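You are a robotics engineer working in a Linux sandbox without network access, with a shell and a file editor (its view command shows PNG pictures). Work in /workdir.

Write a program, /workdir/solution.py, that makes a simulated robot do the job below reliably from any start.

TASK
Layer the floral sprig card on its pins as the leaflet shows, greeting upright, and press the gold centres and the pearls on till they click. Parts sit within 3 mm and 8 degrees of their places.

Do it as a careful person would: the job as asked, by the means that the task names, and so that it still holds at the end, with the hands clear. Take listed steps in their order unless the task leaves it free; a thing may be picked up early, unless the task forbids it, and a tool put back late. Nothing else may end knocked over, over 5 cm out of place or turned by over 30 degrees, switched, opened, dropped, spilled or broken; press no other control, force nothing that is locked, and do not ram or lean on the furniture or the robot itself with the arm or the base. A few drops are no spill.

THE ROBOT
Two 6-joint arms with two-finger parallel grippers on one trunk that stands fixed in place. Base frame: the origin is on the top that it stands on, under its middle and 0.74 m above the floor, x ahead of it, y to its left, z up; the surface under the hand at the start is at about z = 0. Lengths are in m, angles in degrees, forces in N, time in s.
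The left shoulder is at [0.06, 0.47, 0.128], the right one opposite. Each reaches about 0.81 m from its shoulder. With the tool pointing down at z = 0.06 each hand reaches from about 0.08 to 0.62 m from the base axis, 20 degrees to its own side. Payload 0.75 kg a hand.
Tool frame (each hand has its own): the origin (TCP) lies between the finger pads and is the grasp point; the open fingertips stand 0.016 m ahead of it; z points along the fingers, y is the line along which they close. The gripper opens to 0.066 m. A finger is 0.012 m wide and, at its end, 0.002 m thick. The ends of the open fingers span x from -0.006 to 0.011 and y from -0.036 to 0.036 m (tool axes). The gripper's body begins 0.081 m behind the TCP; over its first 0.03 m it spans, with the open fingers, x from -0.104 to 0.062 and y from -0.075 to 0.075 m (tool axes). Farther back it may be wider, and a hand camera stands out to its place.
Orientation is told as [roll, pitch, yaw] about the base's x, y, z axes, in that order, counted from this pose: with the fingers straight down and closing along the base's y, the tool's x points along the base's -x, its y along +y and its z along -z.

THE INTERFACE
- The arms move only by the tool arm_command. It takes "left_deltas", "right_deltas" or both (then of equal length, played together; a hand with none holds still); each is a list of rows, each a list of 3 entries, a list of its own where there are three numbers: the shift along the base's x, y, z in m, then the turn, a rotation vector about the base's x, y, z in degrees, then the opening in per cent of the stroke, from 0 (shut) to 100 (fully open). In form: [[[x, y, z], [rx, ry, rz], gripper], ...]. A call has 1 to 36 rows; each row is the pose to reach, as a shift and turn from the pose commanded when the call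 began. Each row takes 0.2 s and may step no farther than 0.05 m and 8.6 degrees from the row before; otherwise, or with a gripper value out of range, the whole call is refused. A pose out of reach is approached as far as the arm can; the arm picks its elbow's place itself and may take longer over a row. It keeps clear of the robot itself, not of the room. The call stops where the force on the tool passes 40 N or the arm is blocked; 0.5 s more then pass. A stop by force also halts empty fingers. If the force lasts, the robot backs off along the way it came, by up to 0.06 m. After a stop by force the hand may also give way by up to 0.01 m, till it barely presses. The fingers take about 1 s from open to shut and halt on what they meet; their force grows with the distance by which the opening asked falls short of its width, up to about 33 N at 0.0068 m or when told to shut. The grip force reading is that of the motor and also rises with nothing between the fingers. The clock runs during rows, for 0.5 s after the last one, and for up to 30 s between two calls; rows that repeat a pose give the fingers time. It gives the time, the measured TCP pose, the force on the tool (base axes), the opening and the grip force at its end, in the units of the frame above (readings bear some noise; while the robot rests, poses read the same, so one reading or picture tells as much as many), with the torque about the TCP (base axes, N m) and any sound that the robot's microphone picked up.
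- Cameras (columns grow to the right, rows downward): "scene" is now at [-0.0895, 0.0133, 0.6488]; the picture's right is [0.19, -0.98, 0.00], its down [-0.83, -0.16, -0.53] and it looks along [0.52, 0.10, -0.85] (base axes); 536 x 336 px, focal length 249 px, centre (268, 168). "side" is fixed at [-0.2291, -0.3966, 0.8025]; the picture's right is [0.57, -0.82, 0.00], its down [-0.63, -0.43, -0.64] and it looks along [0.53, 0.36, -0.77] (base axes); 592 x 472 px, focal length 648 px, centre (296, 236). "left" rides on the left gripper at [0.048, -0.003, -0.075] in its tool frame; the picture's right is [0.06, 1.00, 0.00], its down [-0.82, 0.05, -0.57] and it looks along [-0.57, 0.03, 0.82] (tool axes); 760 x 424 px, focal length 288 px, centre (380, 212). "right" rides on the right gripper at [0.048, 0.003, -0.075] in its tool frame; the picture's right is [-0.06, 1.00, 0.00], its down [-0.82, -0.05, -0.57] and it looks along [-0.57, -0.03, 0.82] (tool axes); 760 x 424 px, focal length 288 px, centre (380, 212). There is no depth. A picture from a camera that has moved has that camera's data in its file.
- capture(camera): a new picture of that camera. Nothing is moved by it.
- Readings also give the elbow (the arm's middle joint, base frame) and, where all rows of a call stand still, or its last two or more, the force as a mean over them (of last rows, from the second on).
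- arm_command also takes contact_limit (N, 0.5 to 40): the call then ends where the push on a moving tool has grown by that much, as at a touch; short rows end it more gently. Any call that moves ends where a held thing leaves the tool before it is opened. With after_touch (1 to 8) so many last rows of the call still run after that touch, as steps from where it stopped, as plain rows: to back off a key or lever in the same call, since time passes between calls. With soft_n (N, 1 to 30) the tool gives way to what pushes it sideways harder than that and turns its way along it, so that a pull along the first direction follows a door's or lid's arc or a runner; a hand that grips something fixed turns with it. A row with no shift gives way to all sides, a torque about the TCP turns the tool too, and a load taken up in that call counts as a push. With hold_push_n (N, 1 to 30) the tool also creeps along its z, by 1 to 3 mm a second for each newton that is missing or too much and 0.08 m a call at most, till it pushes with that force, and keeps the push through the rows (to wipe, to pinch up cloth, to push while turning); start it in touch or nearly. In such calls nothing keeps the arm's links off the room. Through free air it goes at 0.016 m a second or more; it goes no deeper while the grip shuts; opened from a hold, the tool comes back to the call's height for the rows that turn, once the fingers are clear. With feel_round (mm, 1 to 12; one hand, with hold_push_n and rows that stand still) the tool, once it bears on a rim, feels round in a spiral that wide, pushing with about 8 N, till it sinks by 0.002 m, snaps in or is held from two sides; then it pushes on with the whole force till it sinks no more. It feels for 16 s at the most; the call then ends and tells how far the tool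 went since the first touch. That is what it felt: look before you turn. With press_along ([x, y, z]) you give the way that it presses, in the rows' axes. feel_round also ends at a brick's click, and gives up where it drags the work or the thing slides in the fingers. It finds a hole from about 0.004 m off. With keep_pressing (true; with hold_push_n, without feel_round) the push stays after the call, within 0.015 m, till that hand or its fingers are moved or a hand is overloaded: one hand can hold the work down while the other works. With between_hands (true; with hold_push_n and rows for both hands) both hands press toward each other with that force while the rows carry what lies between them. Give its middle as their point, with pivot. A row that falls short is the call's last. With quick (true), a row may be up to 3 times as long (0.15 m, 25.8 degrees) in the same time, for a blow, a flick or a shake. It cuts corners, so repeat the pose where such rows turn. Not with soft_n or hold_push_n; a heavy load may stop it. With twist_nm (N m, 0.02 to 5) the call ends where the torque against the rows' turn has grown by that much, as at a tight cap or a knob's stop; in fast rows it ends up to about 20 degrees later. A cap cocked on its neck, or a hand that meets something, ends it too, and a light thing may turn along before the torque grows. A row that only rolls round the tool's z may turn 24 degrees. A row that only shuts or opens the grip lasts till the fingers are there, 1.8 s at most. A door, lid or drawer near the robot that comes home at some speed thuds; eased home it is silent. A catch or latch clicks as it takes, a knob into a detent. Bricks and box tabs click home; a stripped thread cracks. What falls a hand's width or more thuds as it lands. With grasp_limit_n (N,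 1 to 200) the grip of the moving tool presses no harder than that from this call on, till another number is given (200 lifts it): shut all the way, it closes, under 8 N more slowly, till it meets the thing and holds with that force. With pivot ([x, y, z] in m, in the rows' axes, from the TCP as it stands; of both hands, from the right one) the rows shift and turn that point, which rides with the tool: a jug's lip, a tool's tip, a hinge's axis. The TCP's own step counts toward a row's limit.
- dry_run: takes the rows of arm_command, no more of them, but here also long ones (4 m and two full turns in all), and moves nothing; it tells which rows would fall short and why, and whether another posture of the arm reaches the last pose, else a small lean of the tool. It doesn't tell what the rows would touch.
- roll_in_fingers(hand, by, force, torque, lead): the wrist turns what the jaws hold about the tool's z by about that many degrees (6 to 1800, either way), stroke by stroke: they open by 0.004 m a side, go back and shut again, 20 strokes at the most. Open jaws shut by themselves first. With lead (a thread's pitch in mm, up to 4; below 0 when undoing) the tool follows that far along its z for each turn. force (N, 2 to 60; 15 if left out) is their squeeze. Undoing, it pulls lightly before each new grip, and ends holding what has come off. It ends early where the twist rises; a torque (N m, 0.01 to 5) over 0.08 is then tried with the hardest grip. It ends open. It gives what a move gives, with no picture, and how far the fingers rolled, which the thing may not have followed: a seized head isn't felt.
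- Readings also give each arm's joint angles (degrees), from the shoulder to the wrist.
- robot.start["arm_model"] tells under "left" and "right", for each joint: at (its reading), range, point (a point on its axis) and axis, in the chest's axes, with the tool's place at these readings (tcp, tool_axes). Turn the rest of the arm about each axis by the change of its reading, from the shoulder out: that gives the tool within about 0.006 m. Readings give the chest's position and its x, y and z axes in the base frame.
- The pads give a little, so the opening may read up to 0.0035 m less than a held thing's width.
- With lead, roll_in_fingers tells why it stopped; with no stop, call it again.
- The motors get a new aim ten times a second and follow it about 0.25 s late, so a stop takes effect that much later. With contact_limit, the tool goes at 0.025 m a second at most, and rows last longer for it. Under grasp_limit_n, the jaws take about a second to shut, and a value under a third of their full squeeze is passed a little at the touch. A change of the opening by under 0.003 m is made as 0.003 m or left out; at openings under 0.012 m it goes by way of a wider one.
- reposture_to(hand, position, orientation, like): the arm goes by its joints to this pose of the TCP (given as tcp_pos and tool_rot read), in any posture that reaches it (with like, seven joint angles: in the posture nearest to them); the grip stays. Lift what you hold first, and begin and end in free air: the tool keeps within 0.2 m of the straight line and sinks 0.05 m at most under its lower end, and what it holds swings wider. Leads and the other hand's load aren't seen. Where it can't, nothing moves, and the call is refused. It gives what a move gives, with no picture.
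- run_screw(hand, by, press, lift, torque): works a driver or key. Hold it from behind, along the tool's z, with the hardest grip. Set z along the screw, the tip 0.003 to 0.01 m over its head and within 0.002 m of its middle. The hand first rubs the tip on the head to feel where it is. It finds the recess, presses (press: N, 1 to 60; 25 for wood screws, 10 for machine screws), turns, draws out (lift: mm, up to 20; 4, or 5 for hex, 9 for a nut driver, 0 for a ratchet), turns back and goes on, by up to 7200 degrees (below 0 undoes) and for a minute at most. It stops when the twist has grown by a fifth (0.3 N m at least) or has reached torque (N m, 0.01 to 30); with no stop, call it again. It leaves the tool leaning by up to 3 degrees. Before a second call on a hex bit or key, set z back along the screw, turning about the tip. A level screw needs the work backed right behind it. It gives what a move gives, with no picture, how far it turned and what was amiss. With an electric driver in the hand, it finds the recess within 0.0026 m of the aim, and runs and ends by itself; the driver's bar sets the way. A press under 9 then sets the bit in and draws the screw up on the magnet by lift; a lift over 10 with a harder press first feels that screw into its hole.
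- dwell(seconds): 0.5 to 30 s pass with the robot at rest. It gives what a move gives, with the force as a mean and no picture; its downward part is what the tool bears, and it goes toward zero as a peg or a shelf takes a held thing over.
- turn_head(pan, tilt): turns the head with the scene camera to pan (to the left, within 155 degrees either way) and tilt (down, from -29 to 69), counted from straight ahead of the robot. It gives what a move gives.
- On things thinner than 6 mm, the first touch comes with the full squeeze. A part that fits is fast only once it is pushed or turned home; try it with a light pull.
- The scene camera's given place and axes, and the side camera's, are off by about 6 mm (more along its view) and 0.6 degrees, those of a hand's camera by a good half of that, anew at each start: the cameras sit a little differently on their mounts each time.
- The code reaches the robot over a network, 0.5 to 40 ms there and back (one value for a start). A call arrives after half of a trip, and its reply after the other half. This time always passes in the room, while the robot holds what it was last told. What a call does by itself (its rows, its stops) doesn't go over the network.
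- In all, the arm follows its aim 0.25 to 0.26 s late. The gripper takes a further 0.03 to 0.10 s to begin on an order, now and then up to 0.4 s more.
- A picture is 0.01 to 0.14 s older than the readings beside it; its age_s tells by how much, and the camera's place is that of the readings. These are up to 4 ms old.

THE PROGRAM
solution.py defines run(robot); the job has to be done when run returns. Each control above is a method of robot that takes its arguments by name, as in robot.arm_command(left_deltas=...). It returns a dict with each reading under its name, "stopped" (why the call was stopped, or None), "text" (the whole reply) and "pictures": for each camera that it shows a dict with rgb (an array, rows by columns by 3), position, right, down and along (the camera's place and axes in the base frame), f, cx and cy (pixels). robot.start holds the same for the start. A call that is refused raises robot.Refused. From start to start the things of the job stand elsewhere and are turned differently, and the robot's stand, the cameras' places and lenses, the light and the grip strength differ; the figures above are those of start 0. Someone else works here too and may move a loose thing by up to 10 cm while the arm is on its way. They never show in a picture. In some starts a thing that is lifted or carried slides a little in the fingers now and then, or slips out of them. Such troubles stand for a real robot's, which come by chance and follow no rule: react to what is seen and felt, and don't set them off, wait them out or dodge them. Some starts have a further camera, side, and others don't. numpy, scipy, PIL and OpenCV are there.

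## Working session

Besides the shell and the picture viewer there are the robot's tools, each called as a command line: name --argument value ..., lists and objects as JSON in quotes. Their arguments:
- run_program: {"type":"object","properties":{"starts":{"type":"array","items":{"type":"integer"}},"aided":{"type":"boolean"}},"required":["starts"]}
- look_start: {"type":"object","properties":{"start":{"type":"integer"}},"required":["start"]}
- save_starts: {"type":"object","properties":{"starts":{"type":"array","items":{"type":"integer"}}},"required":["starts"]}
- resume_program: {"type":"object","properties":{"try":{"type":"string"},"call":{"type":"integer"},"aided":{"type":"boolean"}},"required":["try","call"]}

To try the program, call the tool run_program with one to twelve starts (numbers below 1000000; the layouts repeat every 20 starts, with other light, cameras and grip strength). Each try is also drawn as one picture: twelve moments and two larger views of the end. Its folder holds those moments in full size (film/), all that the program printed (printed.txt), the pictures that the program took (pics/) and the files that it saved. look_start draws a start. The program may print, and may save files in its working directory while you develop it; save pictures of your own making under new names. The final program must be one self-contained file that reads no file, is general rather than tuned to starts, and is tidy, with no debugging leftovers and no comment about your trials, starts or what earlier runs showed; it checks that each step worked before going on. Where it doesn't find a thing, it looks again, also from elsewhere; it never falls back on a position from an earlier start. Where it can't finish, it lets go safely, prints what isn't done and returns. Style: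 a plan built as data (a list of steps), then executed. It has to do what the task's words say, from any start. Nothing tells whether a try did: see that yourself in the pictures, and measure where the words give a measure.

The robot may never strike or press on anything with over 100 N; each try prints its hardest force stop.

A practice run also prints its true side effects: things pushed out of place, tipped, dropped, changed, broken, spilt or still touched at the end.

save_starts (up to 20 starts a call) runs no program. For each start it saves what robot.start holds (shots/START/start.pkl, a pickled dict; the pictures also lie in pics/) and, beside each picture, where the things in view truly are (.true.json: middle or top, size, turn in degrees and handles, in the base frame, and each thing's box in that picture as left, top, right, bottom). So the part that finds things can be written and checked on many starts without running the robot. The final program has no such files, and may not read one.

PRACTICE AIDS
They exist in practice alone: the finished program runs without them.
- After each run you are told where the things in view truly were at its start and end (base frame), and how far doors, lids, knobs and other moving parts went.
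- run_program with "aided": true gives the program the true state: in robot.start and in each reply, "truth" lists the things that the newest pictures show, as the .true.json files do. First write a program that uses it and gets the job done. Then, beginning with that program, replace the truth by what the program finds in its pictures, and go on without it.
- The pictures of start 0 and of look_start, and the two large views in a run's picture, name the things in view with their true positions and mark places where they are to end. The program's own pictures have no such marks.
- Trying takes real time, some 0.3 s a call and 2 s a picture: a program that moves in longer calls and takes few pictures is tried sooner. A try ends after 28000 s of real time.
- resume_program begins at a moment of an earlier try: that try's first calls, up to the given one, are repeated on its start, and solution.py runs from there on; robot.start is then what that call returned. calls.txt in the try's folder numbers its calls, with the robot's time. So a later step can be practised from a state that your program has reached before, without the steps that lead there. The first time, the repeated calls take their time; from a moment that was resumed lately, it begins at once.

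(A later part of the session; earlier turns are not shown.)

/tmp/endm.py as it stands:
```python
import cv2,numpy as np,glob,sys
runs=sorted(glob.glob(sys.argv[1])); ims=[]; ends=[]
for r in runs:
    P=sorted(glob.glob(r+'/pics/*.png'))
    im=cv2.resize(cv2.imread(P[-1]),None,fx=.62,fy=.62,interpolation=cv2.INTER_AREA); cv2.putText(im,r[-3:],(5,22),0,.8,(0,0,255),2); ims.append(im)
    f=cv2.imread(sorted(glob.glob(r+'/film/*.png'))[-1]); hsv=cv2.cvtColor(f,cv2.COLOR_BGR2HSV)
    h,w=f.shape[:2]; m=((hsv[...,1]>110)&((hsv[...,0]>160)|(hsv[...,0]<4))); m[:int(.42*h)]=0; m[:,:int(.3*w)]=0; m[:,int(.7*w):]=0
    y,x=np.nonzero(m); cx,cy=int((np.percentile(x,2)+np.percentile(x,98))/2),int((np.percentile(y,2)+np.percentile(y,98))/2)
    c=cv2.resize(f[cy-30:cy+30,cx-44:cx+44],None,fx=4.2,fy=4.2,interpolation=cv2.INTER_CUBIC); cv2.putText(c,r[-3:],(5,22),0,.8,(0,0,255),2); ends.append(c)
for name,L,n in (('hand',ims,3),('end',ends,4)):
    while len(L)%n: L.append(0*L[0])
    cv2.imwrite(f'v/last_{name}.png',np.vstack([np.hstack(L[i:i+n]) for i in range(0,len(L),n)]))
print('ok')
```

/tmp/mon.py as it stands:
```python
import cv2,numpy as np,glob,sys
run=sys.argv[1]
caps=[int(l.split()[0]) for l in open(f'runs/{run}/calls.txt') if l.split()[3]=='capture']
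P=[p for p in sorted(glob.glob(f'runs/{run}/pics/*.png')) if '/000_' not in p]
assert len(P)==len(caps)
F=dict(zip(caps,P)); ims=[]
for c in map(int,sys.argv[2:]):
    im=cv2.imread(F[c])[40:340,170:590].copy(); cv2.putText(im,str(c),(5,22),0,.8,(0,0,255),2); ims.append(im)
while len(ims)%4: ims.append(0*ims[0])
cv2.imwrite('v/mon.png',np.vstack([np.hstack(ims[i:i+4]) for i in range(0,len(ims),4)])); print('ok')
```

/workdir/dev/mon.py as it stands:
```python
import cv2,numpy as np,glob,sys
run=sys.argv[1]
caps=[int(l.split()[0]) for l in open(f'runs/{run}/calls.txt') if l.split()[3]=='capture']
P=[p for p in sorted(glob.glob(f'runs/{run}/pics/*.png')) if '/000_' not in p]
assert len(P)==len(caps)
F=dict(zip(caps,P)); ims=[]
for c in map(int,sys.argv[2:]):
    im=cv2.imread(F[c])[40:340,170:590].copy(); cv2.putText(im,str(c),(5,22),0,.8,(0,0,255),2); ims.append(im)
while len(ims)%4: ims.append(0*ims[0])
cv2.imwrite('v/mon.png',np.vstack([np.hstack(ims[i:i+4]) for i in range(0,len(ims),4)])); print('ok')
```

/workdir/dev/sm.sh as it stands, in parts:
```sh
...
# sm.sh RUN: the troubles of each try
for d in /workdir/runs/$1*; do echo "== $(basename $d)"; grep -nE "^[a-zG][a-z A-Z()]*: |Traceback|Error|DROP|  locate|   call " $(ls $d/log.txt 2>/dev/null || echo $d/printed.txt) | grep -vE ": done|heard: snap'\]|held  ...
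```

View /workdir/v/last_hand.png

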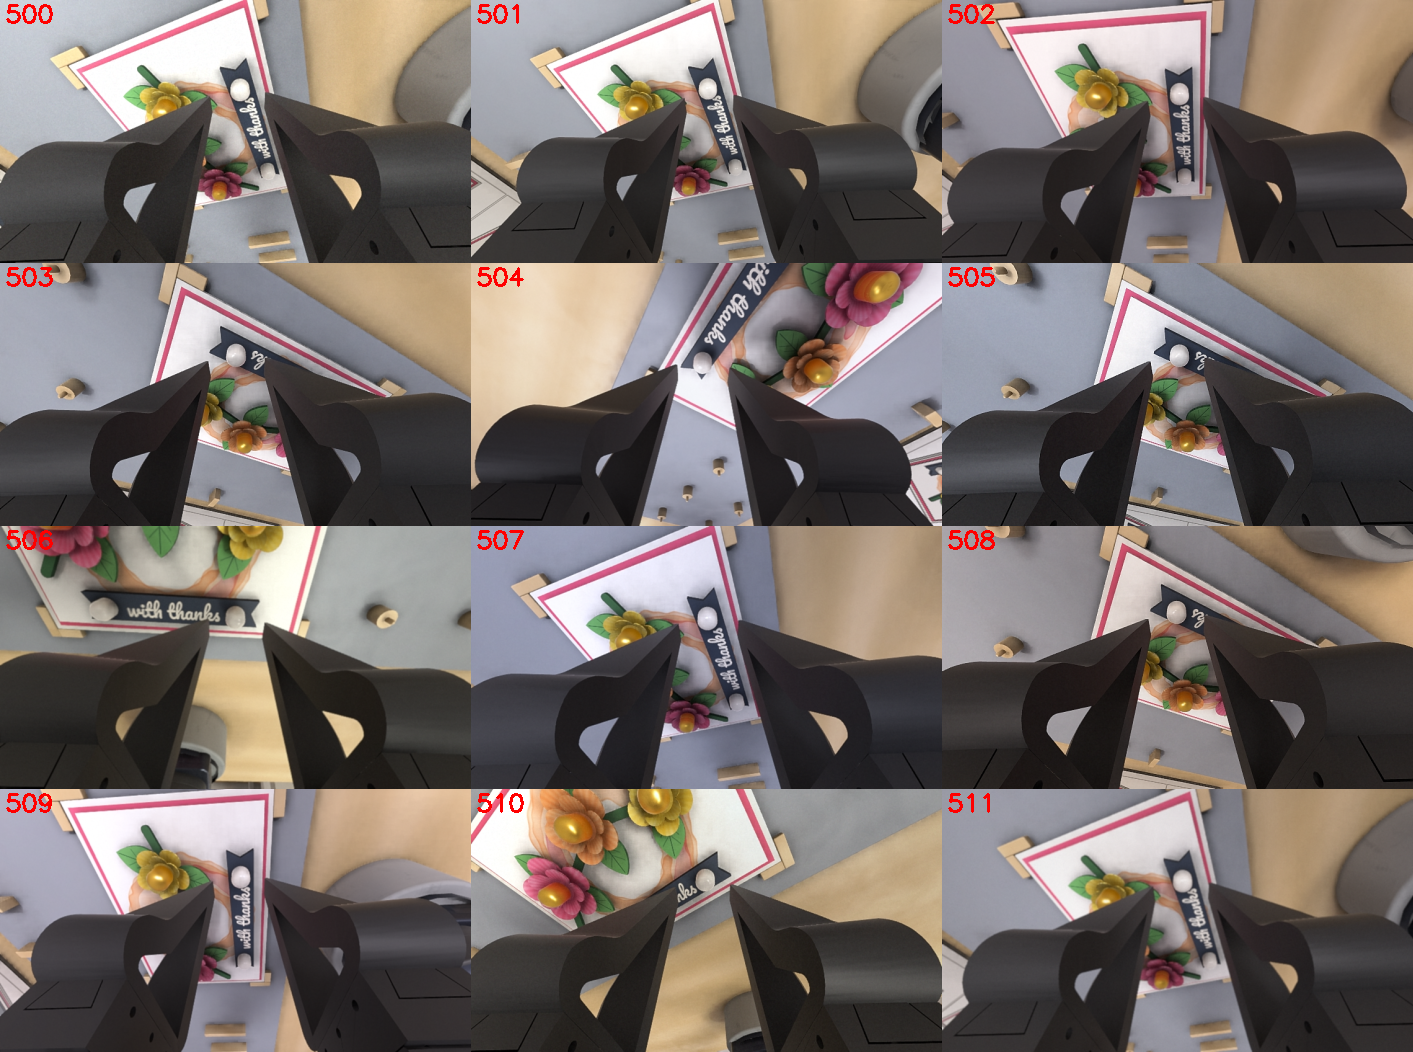

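View /workdir/v/last_end.png

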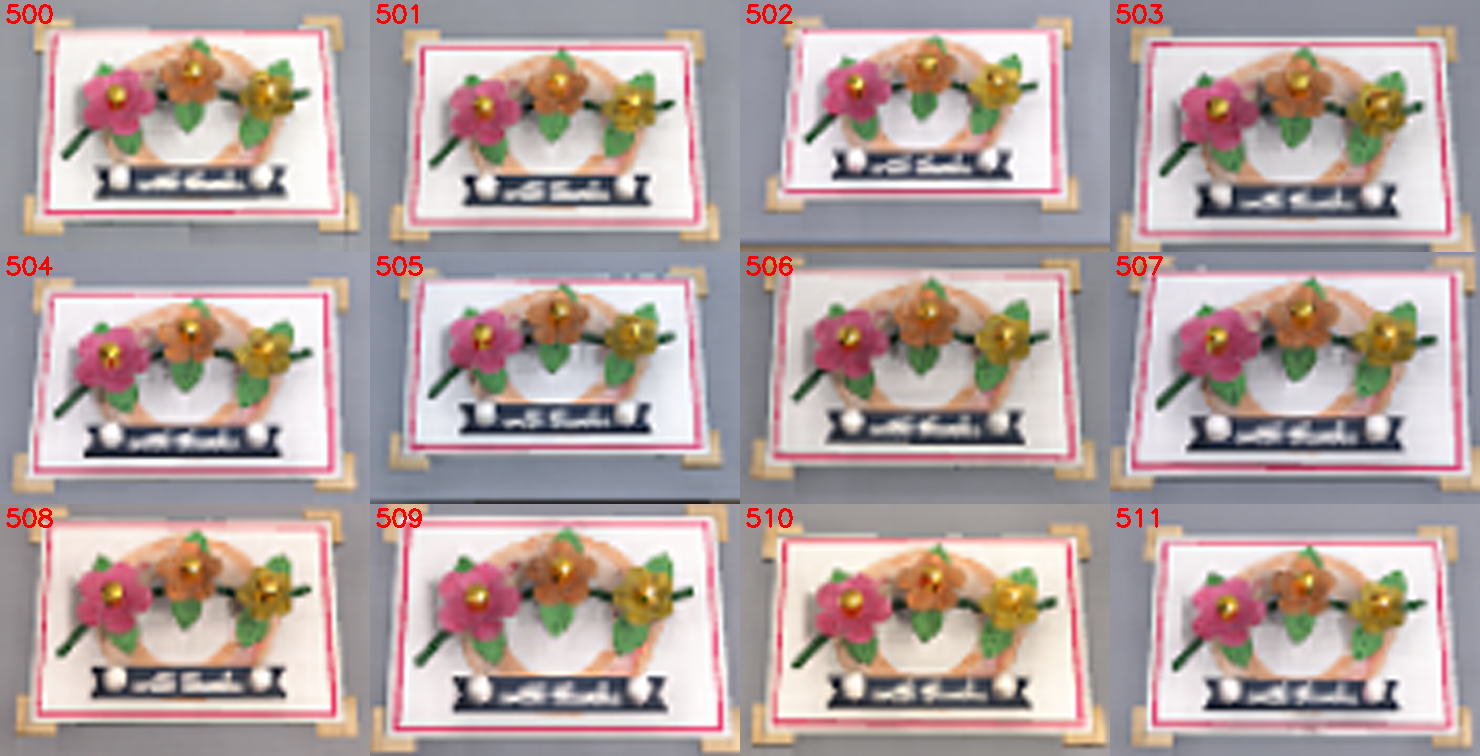

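```bash
cd /workdir; python3 /tmp/mon.py 069_start501 207 215 216 219 220 226 228 230 && cp v/mon.png v/m1.png; python3 /tmp/mon.py 069_start506 198 202 210 216 326 332 335 337 344 346 349 351 367 369 380 382 && cp v/mon.png v/m2.png; python3 /tmp/mon.py 069_start510 81 89 91 100 102 104 106 111 && cp v/mon.png v/m3.png; python3 -c "
import cv2,numpy as np
cv2.imwrite('v/m13.png',np.vstack([cv2.imread('v/m1.png'),cv2.imread('v/m3.png')]))"
```

```text
ok
ok
ok
```

View /workdir/v/m13.png

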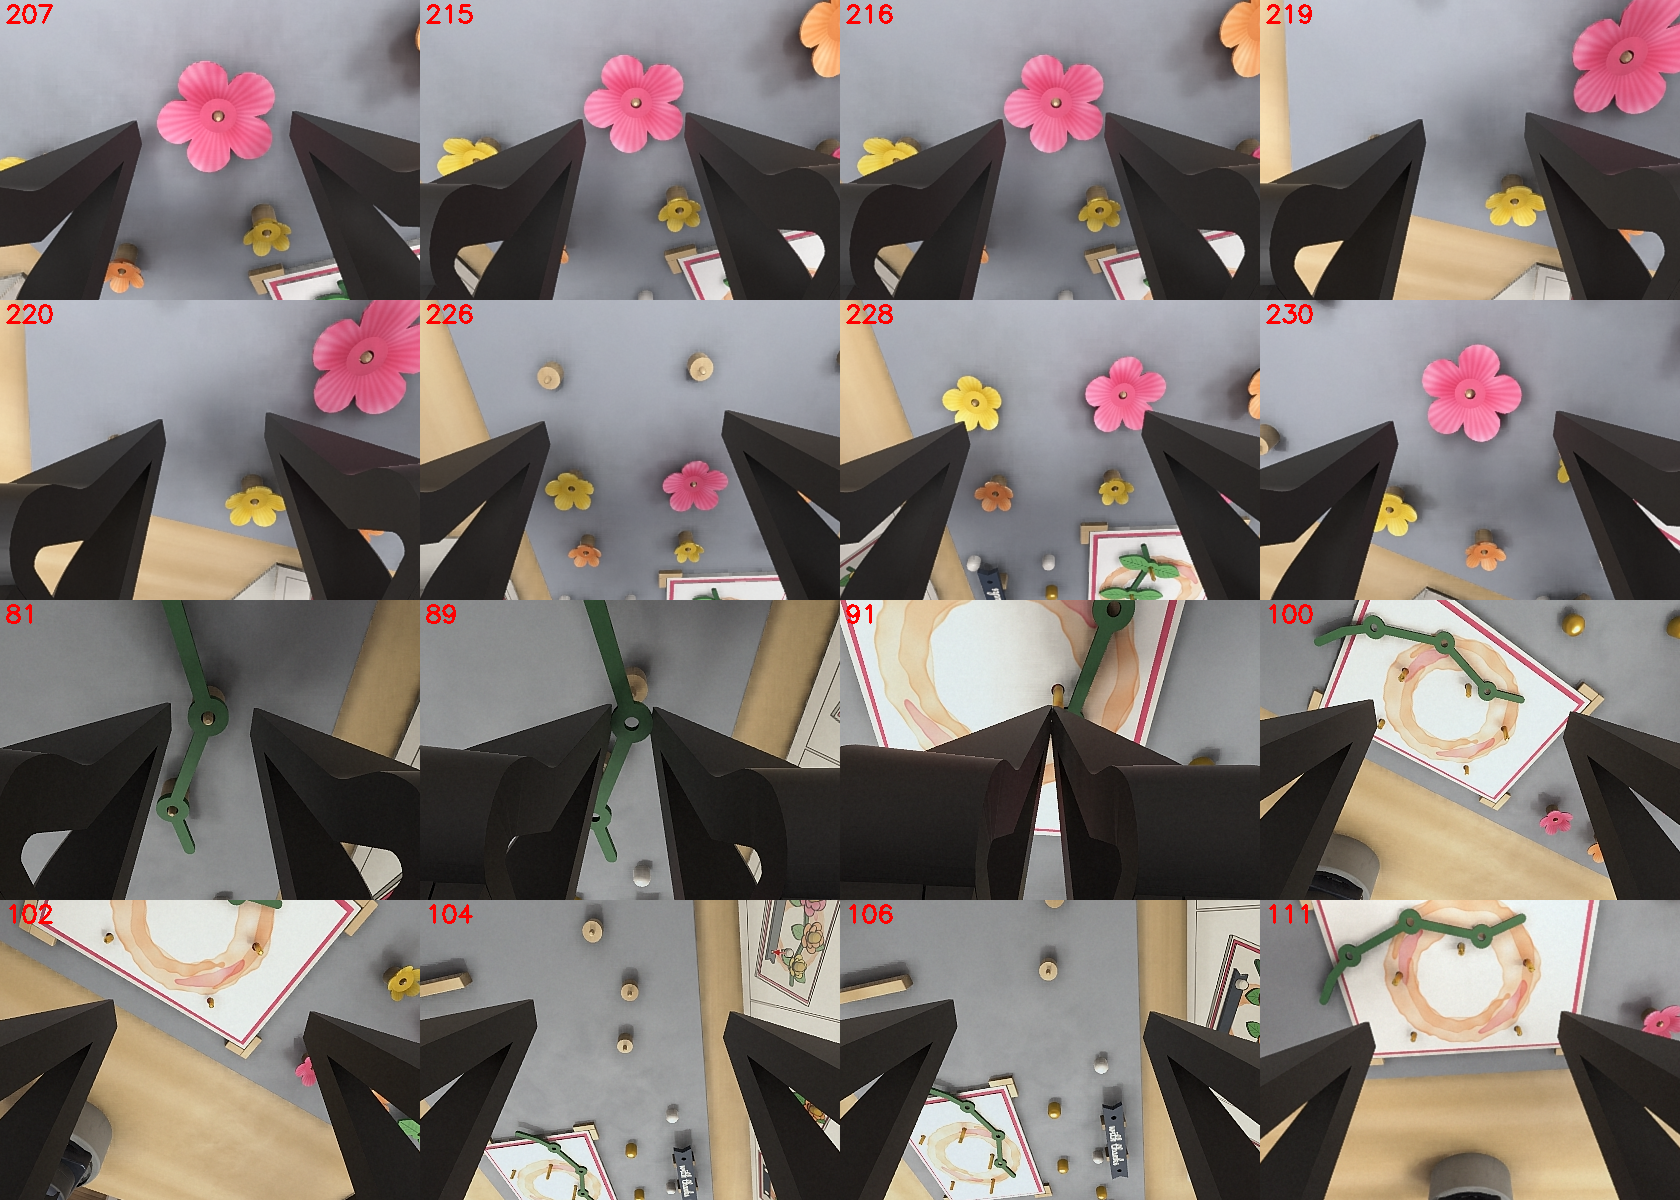

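View /workdir/v/m2.png

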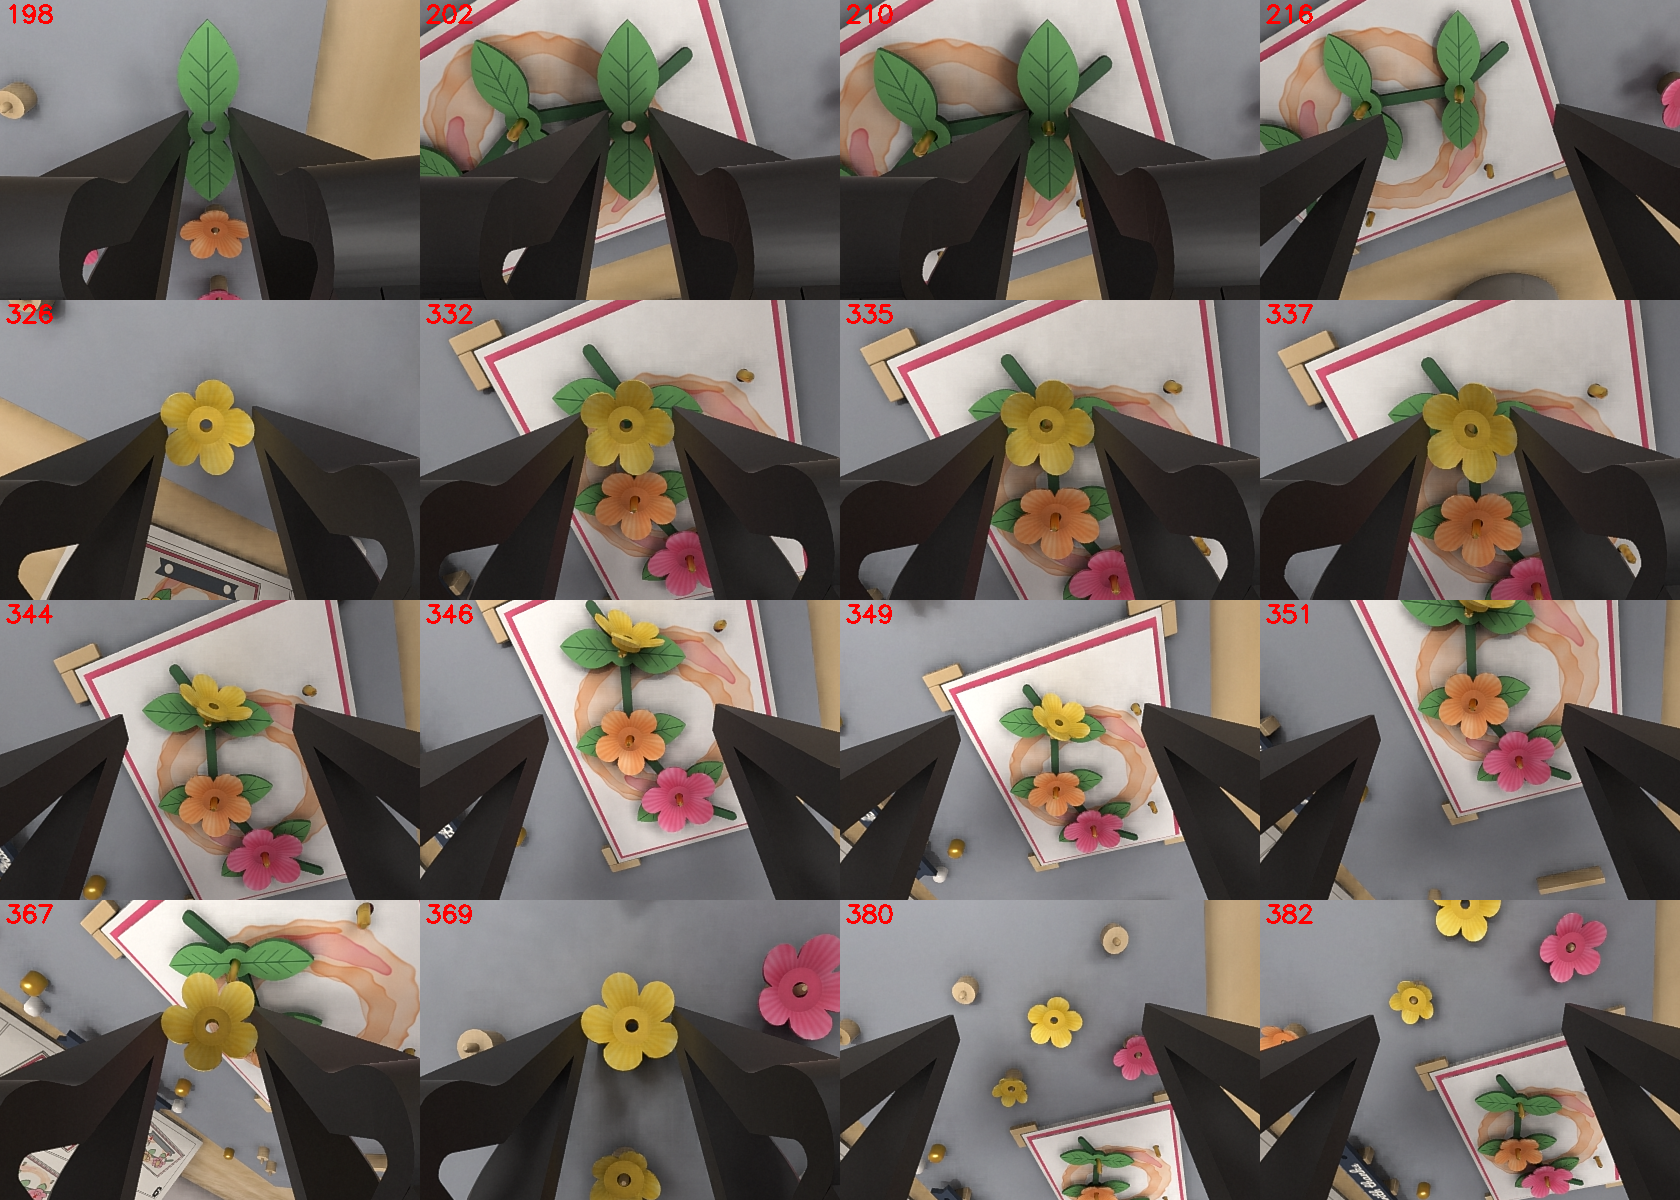

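run_program --starts '[512,513,514,515,516,517,518,519]'

```text
start 512: the program ran to its end; ended at 823 s after 643 calls; force stops 0; side effects: none; picture: runs/070_start512/film.png
truly, at the start (base frame, m): inked panel middle [0.198, 0.22, 0.024], turned -90.0 degrees; sprig stem middle [0.325, 0.223, 0.023], turned -90.0 degrees; leaf pair middle [0.343, -0.305, 0.022], turned -90.0 degrees; large pink blossom middle [0.255, -0.227, 0.026], turned -90.0 degrees; small pink blossom middle [0.167, -0.156, 0.025], turned -90.0 degrees; leaf pair middle [0.255, -0.305, 0.022], turned -90.0 degrees; large orange blossom middle [0.167, -0.227, 0.026], turned -90.0 degrees; small orange blossom middle [0.343, -0.156, 0.025], turned -90.0 degrees; leaf pair middle [0.167, -0.305, 0.022], turned -90.0 degrees; large yellow blossom middle [0.343, -0.227, 0.026], turned -90.0 degrees; small yellow blossom middle [0.255, -0.156, 0.025], turned -90.0 degrees; greeting banner middle [0.366, -0.01, 0.025], turned -90.0 degrees; gold flower centre middle [0.374, 0.195, 0.016], turned -47.0 degrees; gold flower centre middle [0.379, 0.091, 0.016], turned 177.0 degrees; gold flower centre middle [0.31, -0.01, 0.016], turned -90.0 degrees; white pearl middle [0.386, -0.22, 0.015], turned 177.0 degrees
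truly, at the end (base frame, m): inked panel middle [0.207, -0.01, 0.015], turned -90.0 degrees; sprig stem middle [0.208, -0.009, 0.018], turned -90.0 degrees; leaf pair middle [0.212, 0.032, 0.02], turned -162.0 degrees; large pink blossom middle [0.213, 0.032, 0.026], turned -88.0 degrees; small pink blossom middle [0.212, 0.032, 0.029], turned -125.0 degrees; leaf pair middle [0.228, -0.013, 0.02], turned 172.0 degrees; large orange blossom middle [0.229, -0.013, 0.026], turned -70.0 degrees; small orange blossom middle [0.228, -0.013, 0.029], turned -109.0 degrees; leaf pair middle [0.215, -0.057, 0.02], turned -25.0 degrees; large yellow blossom middle [0.216, -0.057, 0.026], turned -54.0 degrees; small yellow blossom middle [0.216, -0.057, 0.029], turned -89.0 degrees; greeting banner middle [0.165, -0.011, 0.019], turned -90.0 degrees; gold flower centre middle [0.228, -0.012, 0.036], turned -32.0 degrees; gold flower centre middle [0.212, 0.033, 0.036], turned 121.0 degrees; gold flower centre middle [0.215, -0.056, 0.036], turned -127.0 degrees; white pearl middle [0.165, -0.051, 0.027], turned -160.0 degrees
panel: done
stem: done
leaves (pink pin): done
leaves (orange pin): done
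leaves (yellow pin): done
large pink (pink pin): done
large orange (orange pin): done
large yellow (yellow pin): done
small pink (pink pin): done
small orange (orange pin): done
small yellow (yellow pin): done
angles of the layers (pink pin): done
angles of the layers (orange pin): done
angles of the layers (yellow pin): done
centre (pink pin): done
centre (orange pin): done
centre (yellow pin): done
banner: done
pearl (left pin): done
pearl (right pin): done

start 513: the program ran to its end; ended at 849 s after 677 calls; force stops 0; side effects: none; picture: runs/070_start513/film.png
truly, at the start (base frame, m): inked panel middle [0.198, 0.22, 0.024], turned -90.0 degrees; sprig stem middle [0.325, 0.223, 0.023], turned -90.0 degrees; leaf pair middle [0.343, -0.305, 0.022], turned -90.0 degrees; large pink blossom middle [0.255, -0.227, 0.026], turned -90.0 degrees; small pink blossom middle [0.167, -0.156, 0.025], turned -90.0 degrees; leaf pair middle [0.255, -0.305, 0.022], turned -90.0 degrees; large orange blossom middle [0.167, -0.227, 0.026], turned -90.0 degrees; small orange blossom middle [0.343, -0.156, 0.025], turned -90.0 degrees; leaf pair middle [0.167, -0.305, 0.022], turned -90.0 degrees; large yellow blossom middle [0.343, -0.227, 0.026], turned -90.0 degrees; small yellow blossom middle [0.255, -0.156, 0.025], turned -90.0 degrees; greeting banner middle [0.366, -0.01, 0.025], turned -90.0 degrees; gold flower centre middle [0.31, 0.09, 0.016], turned -90.0 degrees; gold flower centre middle [0.367, -0.088, 0.016], turned 81.0 degrees; gold flower centre middle [0.31, -0.01, 0.016], turned -90.0 degrees; white pearl middle [0.386, -0.18, 0.015], turned 102.0 degrees
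truly, at the end (base frame, m): inked panel middle [0.207, -0.011, 0.015], turned -90.0 degrees; sprig stem middle [0.208, -0.01, 0.018], turned -90.0 degrees; leaf pair middle [0.212, 0.032, 0.02], turned -162.0 degrees; large pink blossom middle [0.212, 0.031, 0.026], turned -90.0 degrees; small pink blossom middle [0.213, 0.031, 0.029], turned -55.0 degrees; leaf pair middle [0.228, -0.013, 0.02], turned 172.0 degrees; large orange blossom middle [0.229, -0.013, 0.026], turned -72.0 degrees; small orange blossom middle [0.228, -0.013, 0.029], turned -106.0 degrees; leaf pair middle [0.215, -0.057, 0.02], turned -26.0 degrees; large yellow blossom middle [0.216, -0.057, 0.026], turned -56.0 degrees; small yellow blossom middle [0.215, -0.058, 0.029], turned -91.0 degrees; greeting banner middle [0.165, -0.011, 0.019], turned -90.0 degrees; gold flower centre middle [0.215, -0.057, 0.036], turned -48.0 degrees; gold flower centre middle [0.212, 0.032, 0.036], turned 45.0 degrees; gold flower centre middle [0.228, -0.013, 0.036], turned -69.0 degrees; white pearl middle [0.165, 0.03, 0.027], turned -56.0 degrees
panel: done
stem: done
leaves (pink pin): done
leaves (orange pin): done
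leaves (yellow pin): done
large pink (pink pin): done
large orange (orange pin): done
large yellow (yellow pin): done
small pink (pink pin): done
small orange (orange pin): done
small yellow (yellow pin): done
angles of the layers (pink pin): done
angles of the layers (orange pin): done
angles of the layers (yellow pin): done
centre (pink pin): done
centre (orange pin): done
centre (yellow pin): done
banner: done
pearl (left pin): done
pearl (right pin): done

start 514: the program ran to its end; ended at 876 s after 721 calls; force stops 0; side effects: none; picture: runs/070_start514/film.png
truly, at the start (base frame, m): inked panel middle [0.198, 0.22, 0.024], turned -90.0 degrees; sprig stem middle [0.325, 0.223, 0.023], turned -90.0 degrees; leaf pair middle [0.343, -0.305, 0.022], turned -90.0 degrees; large pink blossom middle [0.255, -0.227, 0.026], turned -90.0 degrees; small pink blossom middle [0.167, -0.156, 0.025], turned -90.0 degrees; leaf pair middle [0.255, -0.305, 0.022], turned -90.0 degrees; large orange blossom middle [0.167, -0.227, 0.026], turned -90.0 degrees; small orange blossom middle [0.343, -0.156, 0.025], turned -90.0 degrees; leaf pair middle [0.167, -0.305, 0.022], turned -90.0 degrees; large yellow blossom middle [0.343, -0.227, 0.026], turned -90.0 degrees; small yellow blossom middle [0.255, -0.156, 0.025], turned -90.0 degrees; greeting banner middle [0.366, -0.01, 0.025], turned -90.0 degrees; gold flower centre middle [0.373, 0.109, 0.016], turned 24.0 degrees; gold flower centre middle [0.31, 0.04, 0.016], turned -90.0 degrees; gold flower centre middle [0.386, -0.205, 0.016], turned -161.0 degrees; white pearl middle [0.379, -0.102, 0.015], turned 106.0 degrees
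truly, at the end (base frame, m): inked panel middle [0.207, -0.011, 0.015], turned -90.0 degrees; sprig stem middle [0.208, -0.01, 0.018], turned -90.0 degrees; leaf pair middle [0.213, 0.032, 0.02], turned -160.0 degrees; large pink blossom middle [0.212, 0.031, 0.026], turned -90.0 degrees; small pink blossom middle [0.213, 0.032, 0.029], turned -52.0 degrees; leaf pair middle [0.228, -0.012, 0.02], turned 172.0 degrees; large orange blossom middle [0.229, -0.014, 0.026], turned -72.0 degrees; small orange blossom middle [0.229, -0.014, 0.029], turned -106.0 degrees; leaf pair middle [0.216, -0.056, 0.02], turned -25.0 degrees; large yellow blossom middle [0.216, -0.057, 0.026], turned -53.0 degrees; small yellow blossom middle [0.215, -0.057, 0.029], turned -91.0 degrees; greeting banner middle [0.166, -0.011, 0.019], turned -90.0 degrees; gold flower centre middle [0.229, -0.012, 0.036], turned -34.0 degrees; gold flower centre middle [0.216, -0.056, 0.036], turned -128.0 degrees; gold flower centre middle [0.213, 0.033, 0.036], turned 102.0 degrees; white pearl middle [0.166, 0.031, 0.027], turned 90.0 degrees
panel: it missed its pin
panel: done
stem: done
leaves (pink pin): done
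leaves (orange pin): done
leaves (yellow pin): done
large pink (pink pin): done
large orange (orange pin): done
large yellow (yellow pin): done
small pink (pink pin): done
small orange (orange pin): done
small yellow (yellow pin): done
angles of the layers (pink pin): done
angles of the layers (orange pin): done
angles of the layers (yellow pin): done
centre (pink pin): done
centre (orange pin): done
centre (yellow pin): done
banner: done
pearl (left pin): done
pearl (right pin): done

start 515: the program ran to its end; ended at 837 s after 670 calls; force stops 0; side effects: none; picture: runs/070_start515/film.png
truly, at the start (base frame, m): inked panel middle [0.248, 0.27, 0.024], turned -90.0 degrees; sprig stem middle [0.375, 0.273, 0.023], turned -90.0 degrees; leaf pair middle [0.393, -0.255, 0.022], turned -90.0 degrees; large pink blossom middle [0.305, -0.177, 0.026], turned -90.0 degrees; small pink blossom middle [0.217, -0.106, 0.025], turned -90.0 degrees; leaf pair middle [0.305, -0.255, 0.022], turned -90.0 degrees; large orange blossom middle [0.217, -0.177, 0.026], turned -90.0 degrees; small orange blossom middle [0.393, -0.106, 0.025], turned -90.0 degrees; leaf pair middle [0.217, -0.255, 0.022], turned -90.0 degrees; large yellow blossom middle [0.393, -0.177, 0.026], turned -90.0 degrees; small yellow blossom middle [0.305, -0.106, 0.025], turned -90.0 degrees; greeting banner middle [0.416, 0.04, 0.025], turned -90.0 degrees; gold flower centre middle [0.434, 0.134, 0.016], turned -90.0 degrees; gold flower centre middle [0.36, 0.09, 0.016], turned -90.0 degrees; gold flower centre middle [0.36, 0.04, 0.016], turned -90.0 degrees; white pearl middle [0.437, -0.01, 0.015], turned -139.0 degrees
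truly, at the end (base frame, m): inked panel middle [0.257, 0.041, 0.015], turned -90.0 degrees; sprig stem middle [0.258, 0.041, 0.018], turned -90.0 degrees; leaf pair middle [0.262, 0.083, 0.02], turned 18.0 degrees; large pink blossom middle [0.264, 0.083, 0.026], turned -21.0 degrees; small pink blossom middle [0.262, 0.083, 0.029], turned -125.0 degrees; leaf pair middle [0.278, 0.038, 0.02], turned -8.0 degrees; large orange blossom middle [0.277, 0.038, 0.026], turned -143.0 degrees; small orange blossom middle [0.279, 0.038, 0.029], turned -35.0 degrees; leaf pair middle [0.265, -0.006, 0.02], turned -25.0 degrees; large yellow blossom middle [0.266, -0.007, 0.026], turned -54.0 degrees; small yellow blossom middle [0.266, -0.007, 0.029], turned -90.0 degrees; greeting banner middle [0.215, 0.041, 0.019], turned -90.0 degrees; gold flower centre middle [0.262, 0.083, 0.036], turned -56.0 degrees; gold flower centre middle [0.265, -0.006, 0.036], turned -123.0 degrees; gold flower centre middle [0.278, 0.038, 0.036], turned -126.0 degrees; white pearl middle [0.215, 0.081, 0.027], turned -139.0 degrees
panel: done
stem: done
leaves (pink pin): done
leaves (orange pin): done
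leaves (yellow pin): done
large pink (pink pin): it is not in the fingers
large pink (pink pin): done
large orange (orange pin): done
large yellow (yellow pin): done
small pink (pink pin): done
small orange (orange pin): done
small yellow (yellow pin): done
angles of the layers (pink pin): done
angles of the layers (orange pin): done
angles of the layers (yellow pin): done
centre (pink pin): done
centre (orange pin): done
centre (yellow pin): done
banner: done
pearl (left pin): done
pearl (right pin): done

start 516: the program ran to its end; ended at 955 s after 730 calls; force stops 0; side effects: none; picture: runs/070_start516/film.png
truly, at the start (base frame, m): inked panel middle [0.198, 0.22, 0.024], turned -90.0 degrees; sprig stem middle [0.325, 0.223, 0.023], turned -90.0 degrees; leaf pair middle [0.343, -0.305, 0.022], turned -90.0 degrees; large pink blossom middle [0.255, -0.227, 0.026], turned -90.0 degrees; small pink blossom middle [0.167, -0.156, 0.025], turned -90.0 degrees; leaf pair middle [0.255, -0.305, 0.022], turned -90.0 degrees; large orange blossom middle [0.167, -0.227, 0.026], turned -90.0 degrees; small orange blossom middle [0.343, -0.156, 0.025], turned -90.0 degrees; leaf pair middle [0.167, -0.305, 0.022], turned -90.0 degrees; large yellow blossom middle [0.343, -0.227, 0.026], turned -90.0 degrees; small yellow blossom middle [0.255, -0.156, 0.025], turned -90.0 degrees; greeting banner middle [0.366, -0.01, 0.025], turned -90.0 degrees; gold flower centre middle [0.31, 0.09, 0.016], turned -90.0 degrees; gold flower centre middle [0.366, -0.097, 0.016], turned -68.0 degrees; gold flower centre middle [0.33, -0.065, 0.016], turned 107.0 degrees; white pearl middle [0.362, 0.055, 0.015], turned 96.0 degrees
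truly, at the end (base frame, m): inked panel middle [0.207, -0.01, 0.015], turned -90.0 degrees; sprig stem middle [0.208, -0.009, 0.018], turned -90.0 degrees; leaf pair middle [0.212, 0.033, 0.02], turned -162.0 degrees; large pink blossom middle [0.212, 0.031, 0.026], turned -90.0 degrees; small pink blossom middle [0.211, 0.032, 0.029], turned -126.0 degrees; leaf pair middle [0.228, -0.012, 0.02], turned 173.0 degrees; large orange blossom middle [0.228, -0.013, 0.026], turned -72.0 degrees; small orange blossom middle [0.228, -0.013, 0.029], turned -108.0 degrees; leaf pair middle [0.215, -0.056, 0.02], turned -25.0 degrees; large yellow blossom middle [0.216, -0.057, 0.026], turned -56.0 degrees; small yellow blossom middle [0.215, -0.057, 0.029], turned -91.0 degrees; greeting banner middle [0.165, -0.011, 0.019], turned -90.0 degrees; gold flower centre middle [0.215, -0.056, 0.036], turned -128.0 degrees; gold flower centre middle [0.212, 0.033, 0.036], turned -46.0 degrees; gold flower centre middle [0.228, -0.012, 0.036], turned 135.0 degrees; white pearl middle [0.165, -0.051, 0.027], turned 20.0 degrees
panel: done
stem: done
leaves (pink pin): done
leaves (orange pin): done
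leaves (yellow pin): done
large pink (pink pin): it has to be taken anew
large pink (pink pin): done
large orange (orange pin): done
large yellow (yellow pin): done
small pink (pink pin): done
small orange (orange pin): done
small yellow (yellow pin): done
angles of the layers (pink pin): done
angles of the layers (orange pin): done
angles of the layers (yellow pin): done
centre (pink pin): done
centre (orange pin): done
centre (yellow pin): done
banner: done
pearl (left pin): it is not where it was
pearl (left pin): done
pearl (right pin): done

start 517: the program ran to its end; ended at 866 s after 648 calls; force stops 0; side effects: none; picture: runs/070_start517/film.png
truly, at the start (base frame, m): inked panel middle [0.198, 0.22, 0.024], turned -90.0 degrees; sprig stem middle [0.325, 0.223, 0.023], turned -90.0 degrees; leaf pair middle [0.343, -0.305, 0.022], turned -90.0 degrees; large pink blossom middle [0.255, -0.227, 0.026], turned -90.0 degrees; small pink blossom middle [0.167, -0.156, 0.025], turned -90.0 degrees; leaf pair middle [0.255, -0.305, 0.022], turned -90.0 degrees; large orange blossom middle [0.167, -0.227, 0.026], turned -90.0 degrees; small orange blossom middle [0.343, -0.156, 0.025], turned -90.0 degrees; leaf pair middle [0.167, -0.305, 0.022], turned -90.0 degrees; large yellow blossom middle [0.343, -0.227, 0.026], turned -90.0 degrees; small yellow blossom middle [0.255, -0.156, 0.025], turned -90.0 degrees; greeting banner middle [0.366, -0.01, 0.025], turned -90.0 degrees; gold flower centre middle [0.31, 0.09, 0.016], turned -90.0 degrees; gold flower centre middle [0.38, -0.086, 0.016], turned -4.0 degrees; gold flower centre middle [0.384, 0.116, 0.016], turned 64.0 degrees; white pearl middle [0.364, 0.061, 0.015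], turned -107.0 degrees
truly, at the end (base frame, m): inked panel middle [0.207, -0.01, 0.015], turned -90.0 degrees; sprig stem middle [0.208, -0.009, 0.018], turned -90.0 degrees; leaf pair middle [0.212, 0.032, 0.02], turned -163.0 degrees; large pink blossom middle [0.212, 0.031, 0.026], turned -90.0 degrees; small pink blossom middle [0.212, 0.032, 0.029], turned -53.0 degrees; leaf pair middle [0.228, -0.012, 0.02], turned 173.0 degrees; large orange blossom middle [0.228, -0.014, 0.026], turned -73.0 degrees; small orange blossom middle [0.228, -0.013, 0.029], turned -107.0 degrees; leaf pair middle [0.215, -0.057, 0.02], turned 154.0 degrees; large yellow blossom middle [0.216, -0.058, 0.026], turned -53.0 degrees; small yellow blossom middle [0.215, -0.057, 0.029], turned -89.0 degrees; greeting banner middle [0.165, -0.011, 0.019], turned -90.0 degrees; gold flower centre middle [0.215, -0.056, 0.036], turned -126.0 degrees; gold flower centre middle [0.228, -0.012, 0.036], turned -100.0 degrees; gold flower centre middle [0.212, 0.033, 0.036], turned 69.0 degrees; white pearl middle [0.165, -0.051, 0.027], turned -24.0 degrees
panel: done
stem: done
leaves (pink pin): done
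leaves (orange pin): done
leaves (yellow pin): done
large pink (pink pin): done
large orange (orange pin): done
large yellow (yellow pin): done
small pink (pink pin): done
small orange (orange pin): done
small yellow (yellow pin): done
angles of the layers (pink pin): done
angles of the layers (orange pin): done
angles of the layers (yellow pin): done
centre (pink pin): done
centre (orange pin): done
centre (yellow pin): done
banner: done
pearl (left pin): something is in the way
pearl (left pin): done
pearl (right pin): done

start 518: the program ran to its end; ended at 810 s after 641 calls; force stops 0; side effects: none; picture: runs/070_start518/film.png
truly, at the start (base frame, m): inked panel middle [0.198, 0.22, 0.024], turned -90.0 degrees; sprig stem middle [0.325, 0.223, 0.023], turned -90.0 degrees; leaf pair middle [0.343, -0.305, 0.022], turned -90.0 degrees; large pink blossom middle [0.255, -0.227, 0.026], turned -90.0 degrees; small pink blossom middle [0.167, -0.156, 0.025], turned -90.0 degrees; leaf pair middle [0.255, -0.305, 0.022], turned -90.0 degrees; large orange blossom middle [0.167, -0.227, 0.026], turned -90.0 degrees; small orange blossom middle [0.343, -0.156, 0.025], turned -90.0 degrees; leaf pair middle [0.167, -0.305, 0.022], turned -90.0 degrees; large yellow blossom middle [0.343, -0.227, 0.026], turned -90.0 degrees; small yellow blossom middle [0.255, -0.156, 0.025], turned -90.0 degrees; greeting banner middle [0.366, -0.01, 0.025], turned -90.0 degrees; gold flower centre middle [0.378, 0.2, 0.016], turned -23.0 degrees; gold flower centre middle [0.355, -0.116, 0.016], turned -9.0 degrees; gold flower centre middle [0.387, -0.091, 0.016], turned -51.0 degrees; white pearl middle [0.374, 0.096, 0.015], turned -157.0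 degrees
truly, at the end (base frame, m): inked panel middle [0.207, -0.01, 0.015], turned -90.0 degrees; sprig stem middle [0.208, -0.009, 0.018], turned -90.0 degrees; leaf pair middle [0.212, 0.032, 0.02], turned -161.0 degrees; large pink blossom middle [0.211, 0.032, 0.026], turned -161.0 degrees; small pink blossom middle [0.211, 0.032, 0.029], turned -126.0 degrees; leaf pair middle [0.228, -0.013, 0.02], turned 172.0 degrees; large orange blossom middle [0.228, -0.014, 0.026], turned -72.0 degrees; small orange blossom middle [0.228, -0.013, 0.029], turned -106.0 degrees; leaf pair middle [0.215, -0.057, 0.02], turned -25.0 degrees; large yellow blossom middle [0.216, -0.058, 0.026], turned -55.0 degrees; small yellow blossom middle [0.215, -0.057, 0.029], turned -163.0 degrees; greeting banner middle [0.165, -0.011, 0.019], turned -90.0 degrees; gold flower centre middle [0.228, -0.012, 0.036], turned -55.0 degrees; gold flower centre middle [0.215, -0.056, 0.036], turned 11.0 degrees; gold flower centre middle [0.212, 0.033, 0.036], turned -146.0 degrees; white pearl middle [0.165, 0.031, 0.027], turned -93.0 degrees
panel: done
stem: done
leaves (pink pin): done
leaves (orange pin): done
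leaves (yellow pin): done
large pink (pink pin): done
large orange (orange pin): done
large yellow (yellow pin): done
small pink (pink pin): done
small orange (orange pin): done
small yellow (yellow pin): done
angles of the layers (pink pin): done
angles of the layers (orange pin): done
angles of the layers (yellow pin): done
centre (pink pin): done
centre (orange pin): done
centre (yellow pin): done
banner: done
pearl (left pin): done
pearl (right pin): done

start 519: the program ran to its end; ended at 784 s after 633 calls; force stops 0; side effects: none; picture: runs/070_start519/film.png
truly, at the start (base frame, m): inked panel middle [0.198, 0.22, 0.024], turned -90.0 degrees; sprig stem middle [0.325, 0.223, 0.023], turned -90.0 degrees; leaf pair middle [0.343, -0.305, 0.022], turned -90.0 degrees; large pink blossom middle [0.255, -0.227, 0.026], turned -90.0 degrees; small pink blossom middle [0.167, -0.156, 0.025], turned -90.0 degrees; leaf pair middle [0.255, -0.305, 0.022], turned -90.0 degrees; large orange blossom middle [0.167, -0.227, 0.026], turned -90.0 degrees; small orange blossom middle [0.343, -0.156, 0.025], turned -90.0 degrees; leaf pair middle [0.167, -0.305, 0.022], turned -90.0 degrees; large yellow blossom middle [0.343, -0.227, 0.026], turned -90.0 degrees; small yellow blossom middle [0.255, -0.156, 0.025], turned -90.0 degrees; greeting banner middle [0.366, -0.01, 0.025], turned -90.0 degrees; gold flower centre middle [0.375, 0.177, 0.016], turned 104.0 degrees; gold flower centre middle [0.382, 0.068, 0.016], turned 81.0 degrees; gold flower centre middle [0.334, -0.092, 0.016], turned 108.0 degrees; white pearl middle [0.384, -0.163, 0.015], turned 177.0 degrees
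truly, at the end (base frame, m): inked panel middle [0.207, -0.01, 0.015], turned -90.0 degrees; sprig stem middle [0.208, -0.01, 0.018], turned -90.0 degrees; leaf pair middle [0.212, 0.032, 0.02], turned -162.0 degrees; large pink blossom middle [0.212, 0.031, 0.026], turned -89.0 degrees; small pink blossom middle [0.212, 0.032, 0.029], turned -126.0 degrees; leaf pair middle [0.228, -0.013, 0.02], turned 172.0 degrees; large orange blossom middle [0.229, -0.013, 0.026], turned -73.0 degrees; small orange blossom middle [0.229, -0.013, 0.029], turned -35.0 degrees; leaf pair middle [0.215, -0.057, 0.02], turned -26.0 degrees; large yellow blossom middle [0.216, -0.057, 0.026], turned -54.0 degrees; small yellow blossom middle [0.215, -0.058, 0.029], turned -90.0 degrees; greeting banner middle [0.165, -0.011, 0.019], turned -90.0 degrees; gold flower centre middle [0.228, -0.012, 0.036], turned 127.0 degrees; gold flower centre middle [0.212, 0.033, 0.036], turned 43.0 degrees; gold flower centre middle [0.215, -0.056, 0.036], turned 95.0 degrees; white pearl middle [0.165, 0.031, 0.027], turned 122.0 degrees
panel: done
stem: done
leaves (pink pin): done
leaves (orange pin): done
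leaves (yellow pin): done
large pink (pink pin): done
large orange (orange pin): done
large yellow (yellow pin): done
small pink (pink pin): done
small orange (orange pin): done
small yellow (yellow pin): done
angles of the layers (pink pin): done
angles of the layers (orange pin): done
angles of the layers (yellow pin): done
centre (pink pin): done
centre (orange pin): done
centre (yellow pin): done
banner: done
pearl (left pin): done
pearl (right pin): done
```

```bash
cd /workdir; cmp solution.py runs/070_start519/solution.py && echo same-as-run; python3 /tmp/endm.py 'runs/070_*'; grep -v ": done$" runs/069_*/printed.txt runs/070_*/printed.txt | sed 's#runs/0.._start##; s#/printed.txt##' | cut -c1-110; for s in 515 517; do echo == $s; awk '$4=="capture"{printf "%s ",$1}' runs/070_start$s/calls.txt; echo; done
```

```text
same-as-run
ok
501:large pink (pink pin): it is not in the fingers
501:large pink (pink pin): it is not in the fingers
502:centre (pink pin): it is not where it was
502:centre (pink pin): it is not where it was
504:large yellow (yellow pin): it missed its pins
505:small pink (pink pin): it missed its pins
505:centre (pink pin): it is not where it was
506:large pink (pink pin): it has to be taken anew
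506:large yellow (yellow pin): it is not on its pins
506:large yellow (yellow pin): it has to be taken anew
506:centre (yellow pin): it is not where it was
507:small pink (pink pin): it missed its pins
507:small pink (pink pin): it missed its pins
507:small pink (pink pin): it missed its pins
507:small pink (pink pin): it has to be taken anew
509:large pink (pink pin): it missed its pins
510:stem: the left arm was stopped: stopped in row 15 (left hand): the held thing left the tool; the commanded
514:panel: it missed its pin
515:large pink (pink pin): it is not in the fingers
516:large pink (pink pin): it has to be taken anew
516:pearl (left pin): it is not where it was
517:pearl (left pin): something is in the way
== 515
6 8 11 13 15 17 20 23 25 27 29 32 35 37 39 51 54 56 57 59 62 68 70 73 81 83 88 93 95 102 105 108 118 120 124 130 132 134 136 141 143 146 153 155 158 165 167 169 171 173 178 180 183 192 194 198 201 203 209 211 214 222 223 226 228 230 233 242 245 249 251 253 255 261 263 266 276 279 283 285 287 294 296 299 309 311 314 316 318 320 326 328 331 340 342 344 351 353 355 361 363 366 376 378 380 384 386 392 394 397 404 406 409 412 414 420 424 426 428 430 433 441 443 445 451 457 468 471 479 481 485 492 495 497 504 515 518 528 530 532 534 536 543 556 559 567 569 572 577 579 584 587 590 599 601 604 609 611 619 631 634 641 643 647 649 651 653 660 
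== 517
6 8 11 13 15 17 20 23 25 27 29 32 35 37 39 49 52 60 61 63 66 72 74 77 85 87 90 97 99 101 107 110 113 121 123 126 131 133 138 140 143 150 152 156 160 162 168 170 173 180 182 184 187 192 194 197 206 209 212 217 219 224 226 229 238 241 244 246 248 254 256 259 267 269 272 274 276 281 283 286 294 296 298 303 309 311 314 322 324 327 329 331 333 338 340 343 352 354 356 359 361 366 368 370 372 375 378 388 390 393 395 402 414 417 427 429 432 434 441 452 455 463 465 468 475 477 479 486 499 502 511 513 516 523 529 531 537 540 543 559 562 571 574 579 583 588 590 592 598 610 613 621 623 625 629 635 
```

```bash
cd /workdir; python3 /tmp/mon.py 070_start515 214 222 223 226 228 230 233 242 && cp v/mon.png v/m1.png; python3 /tmp/mon.py 070_start517 559 562 571 574 579 583 588 590 && python3 -c "
import cv2,numpy as np
a=np.vstack([cv2.imread('v/m1.png'),cv2.imread('v/mon.png')])
cv2.imwrite('v/m13.png',cv2.resize(a,None,fx=.8,fy=.8,interpolation=cv2.INTER_AREA))"
```

```text
ok
ok
```

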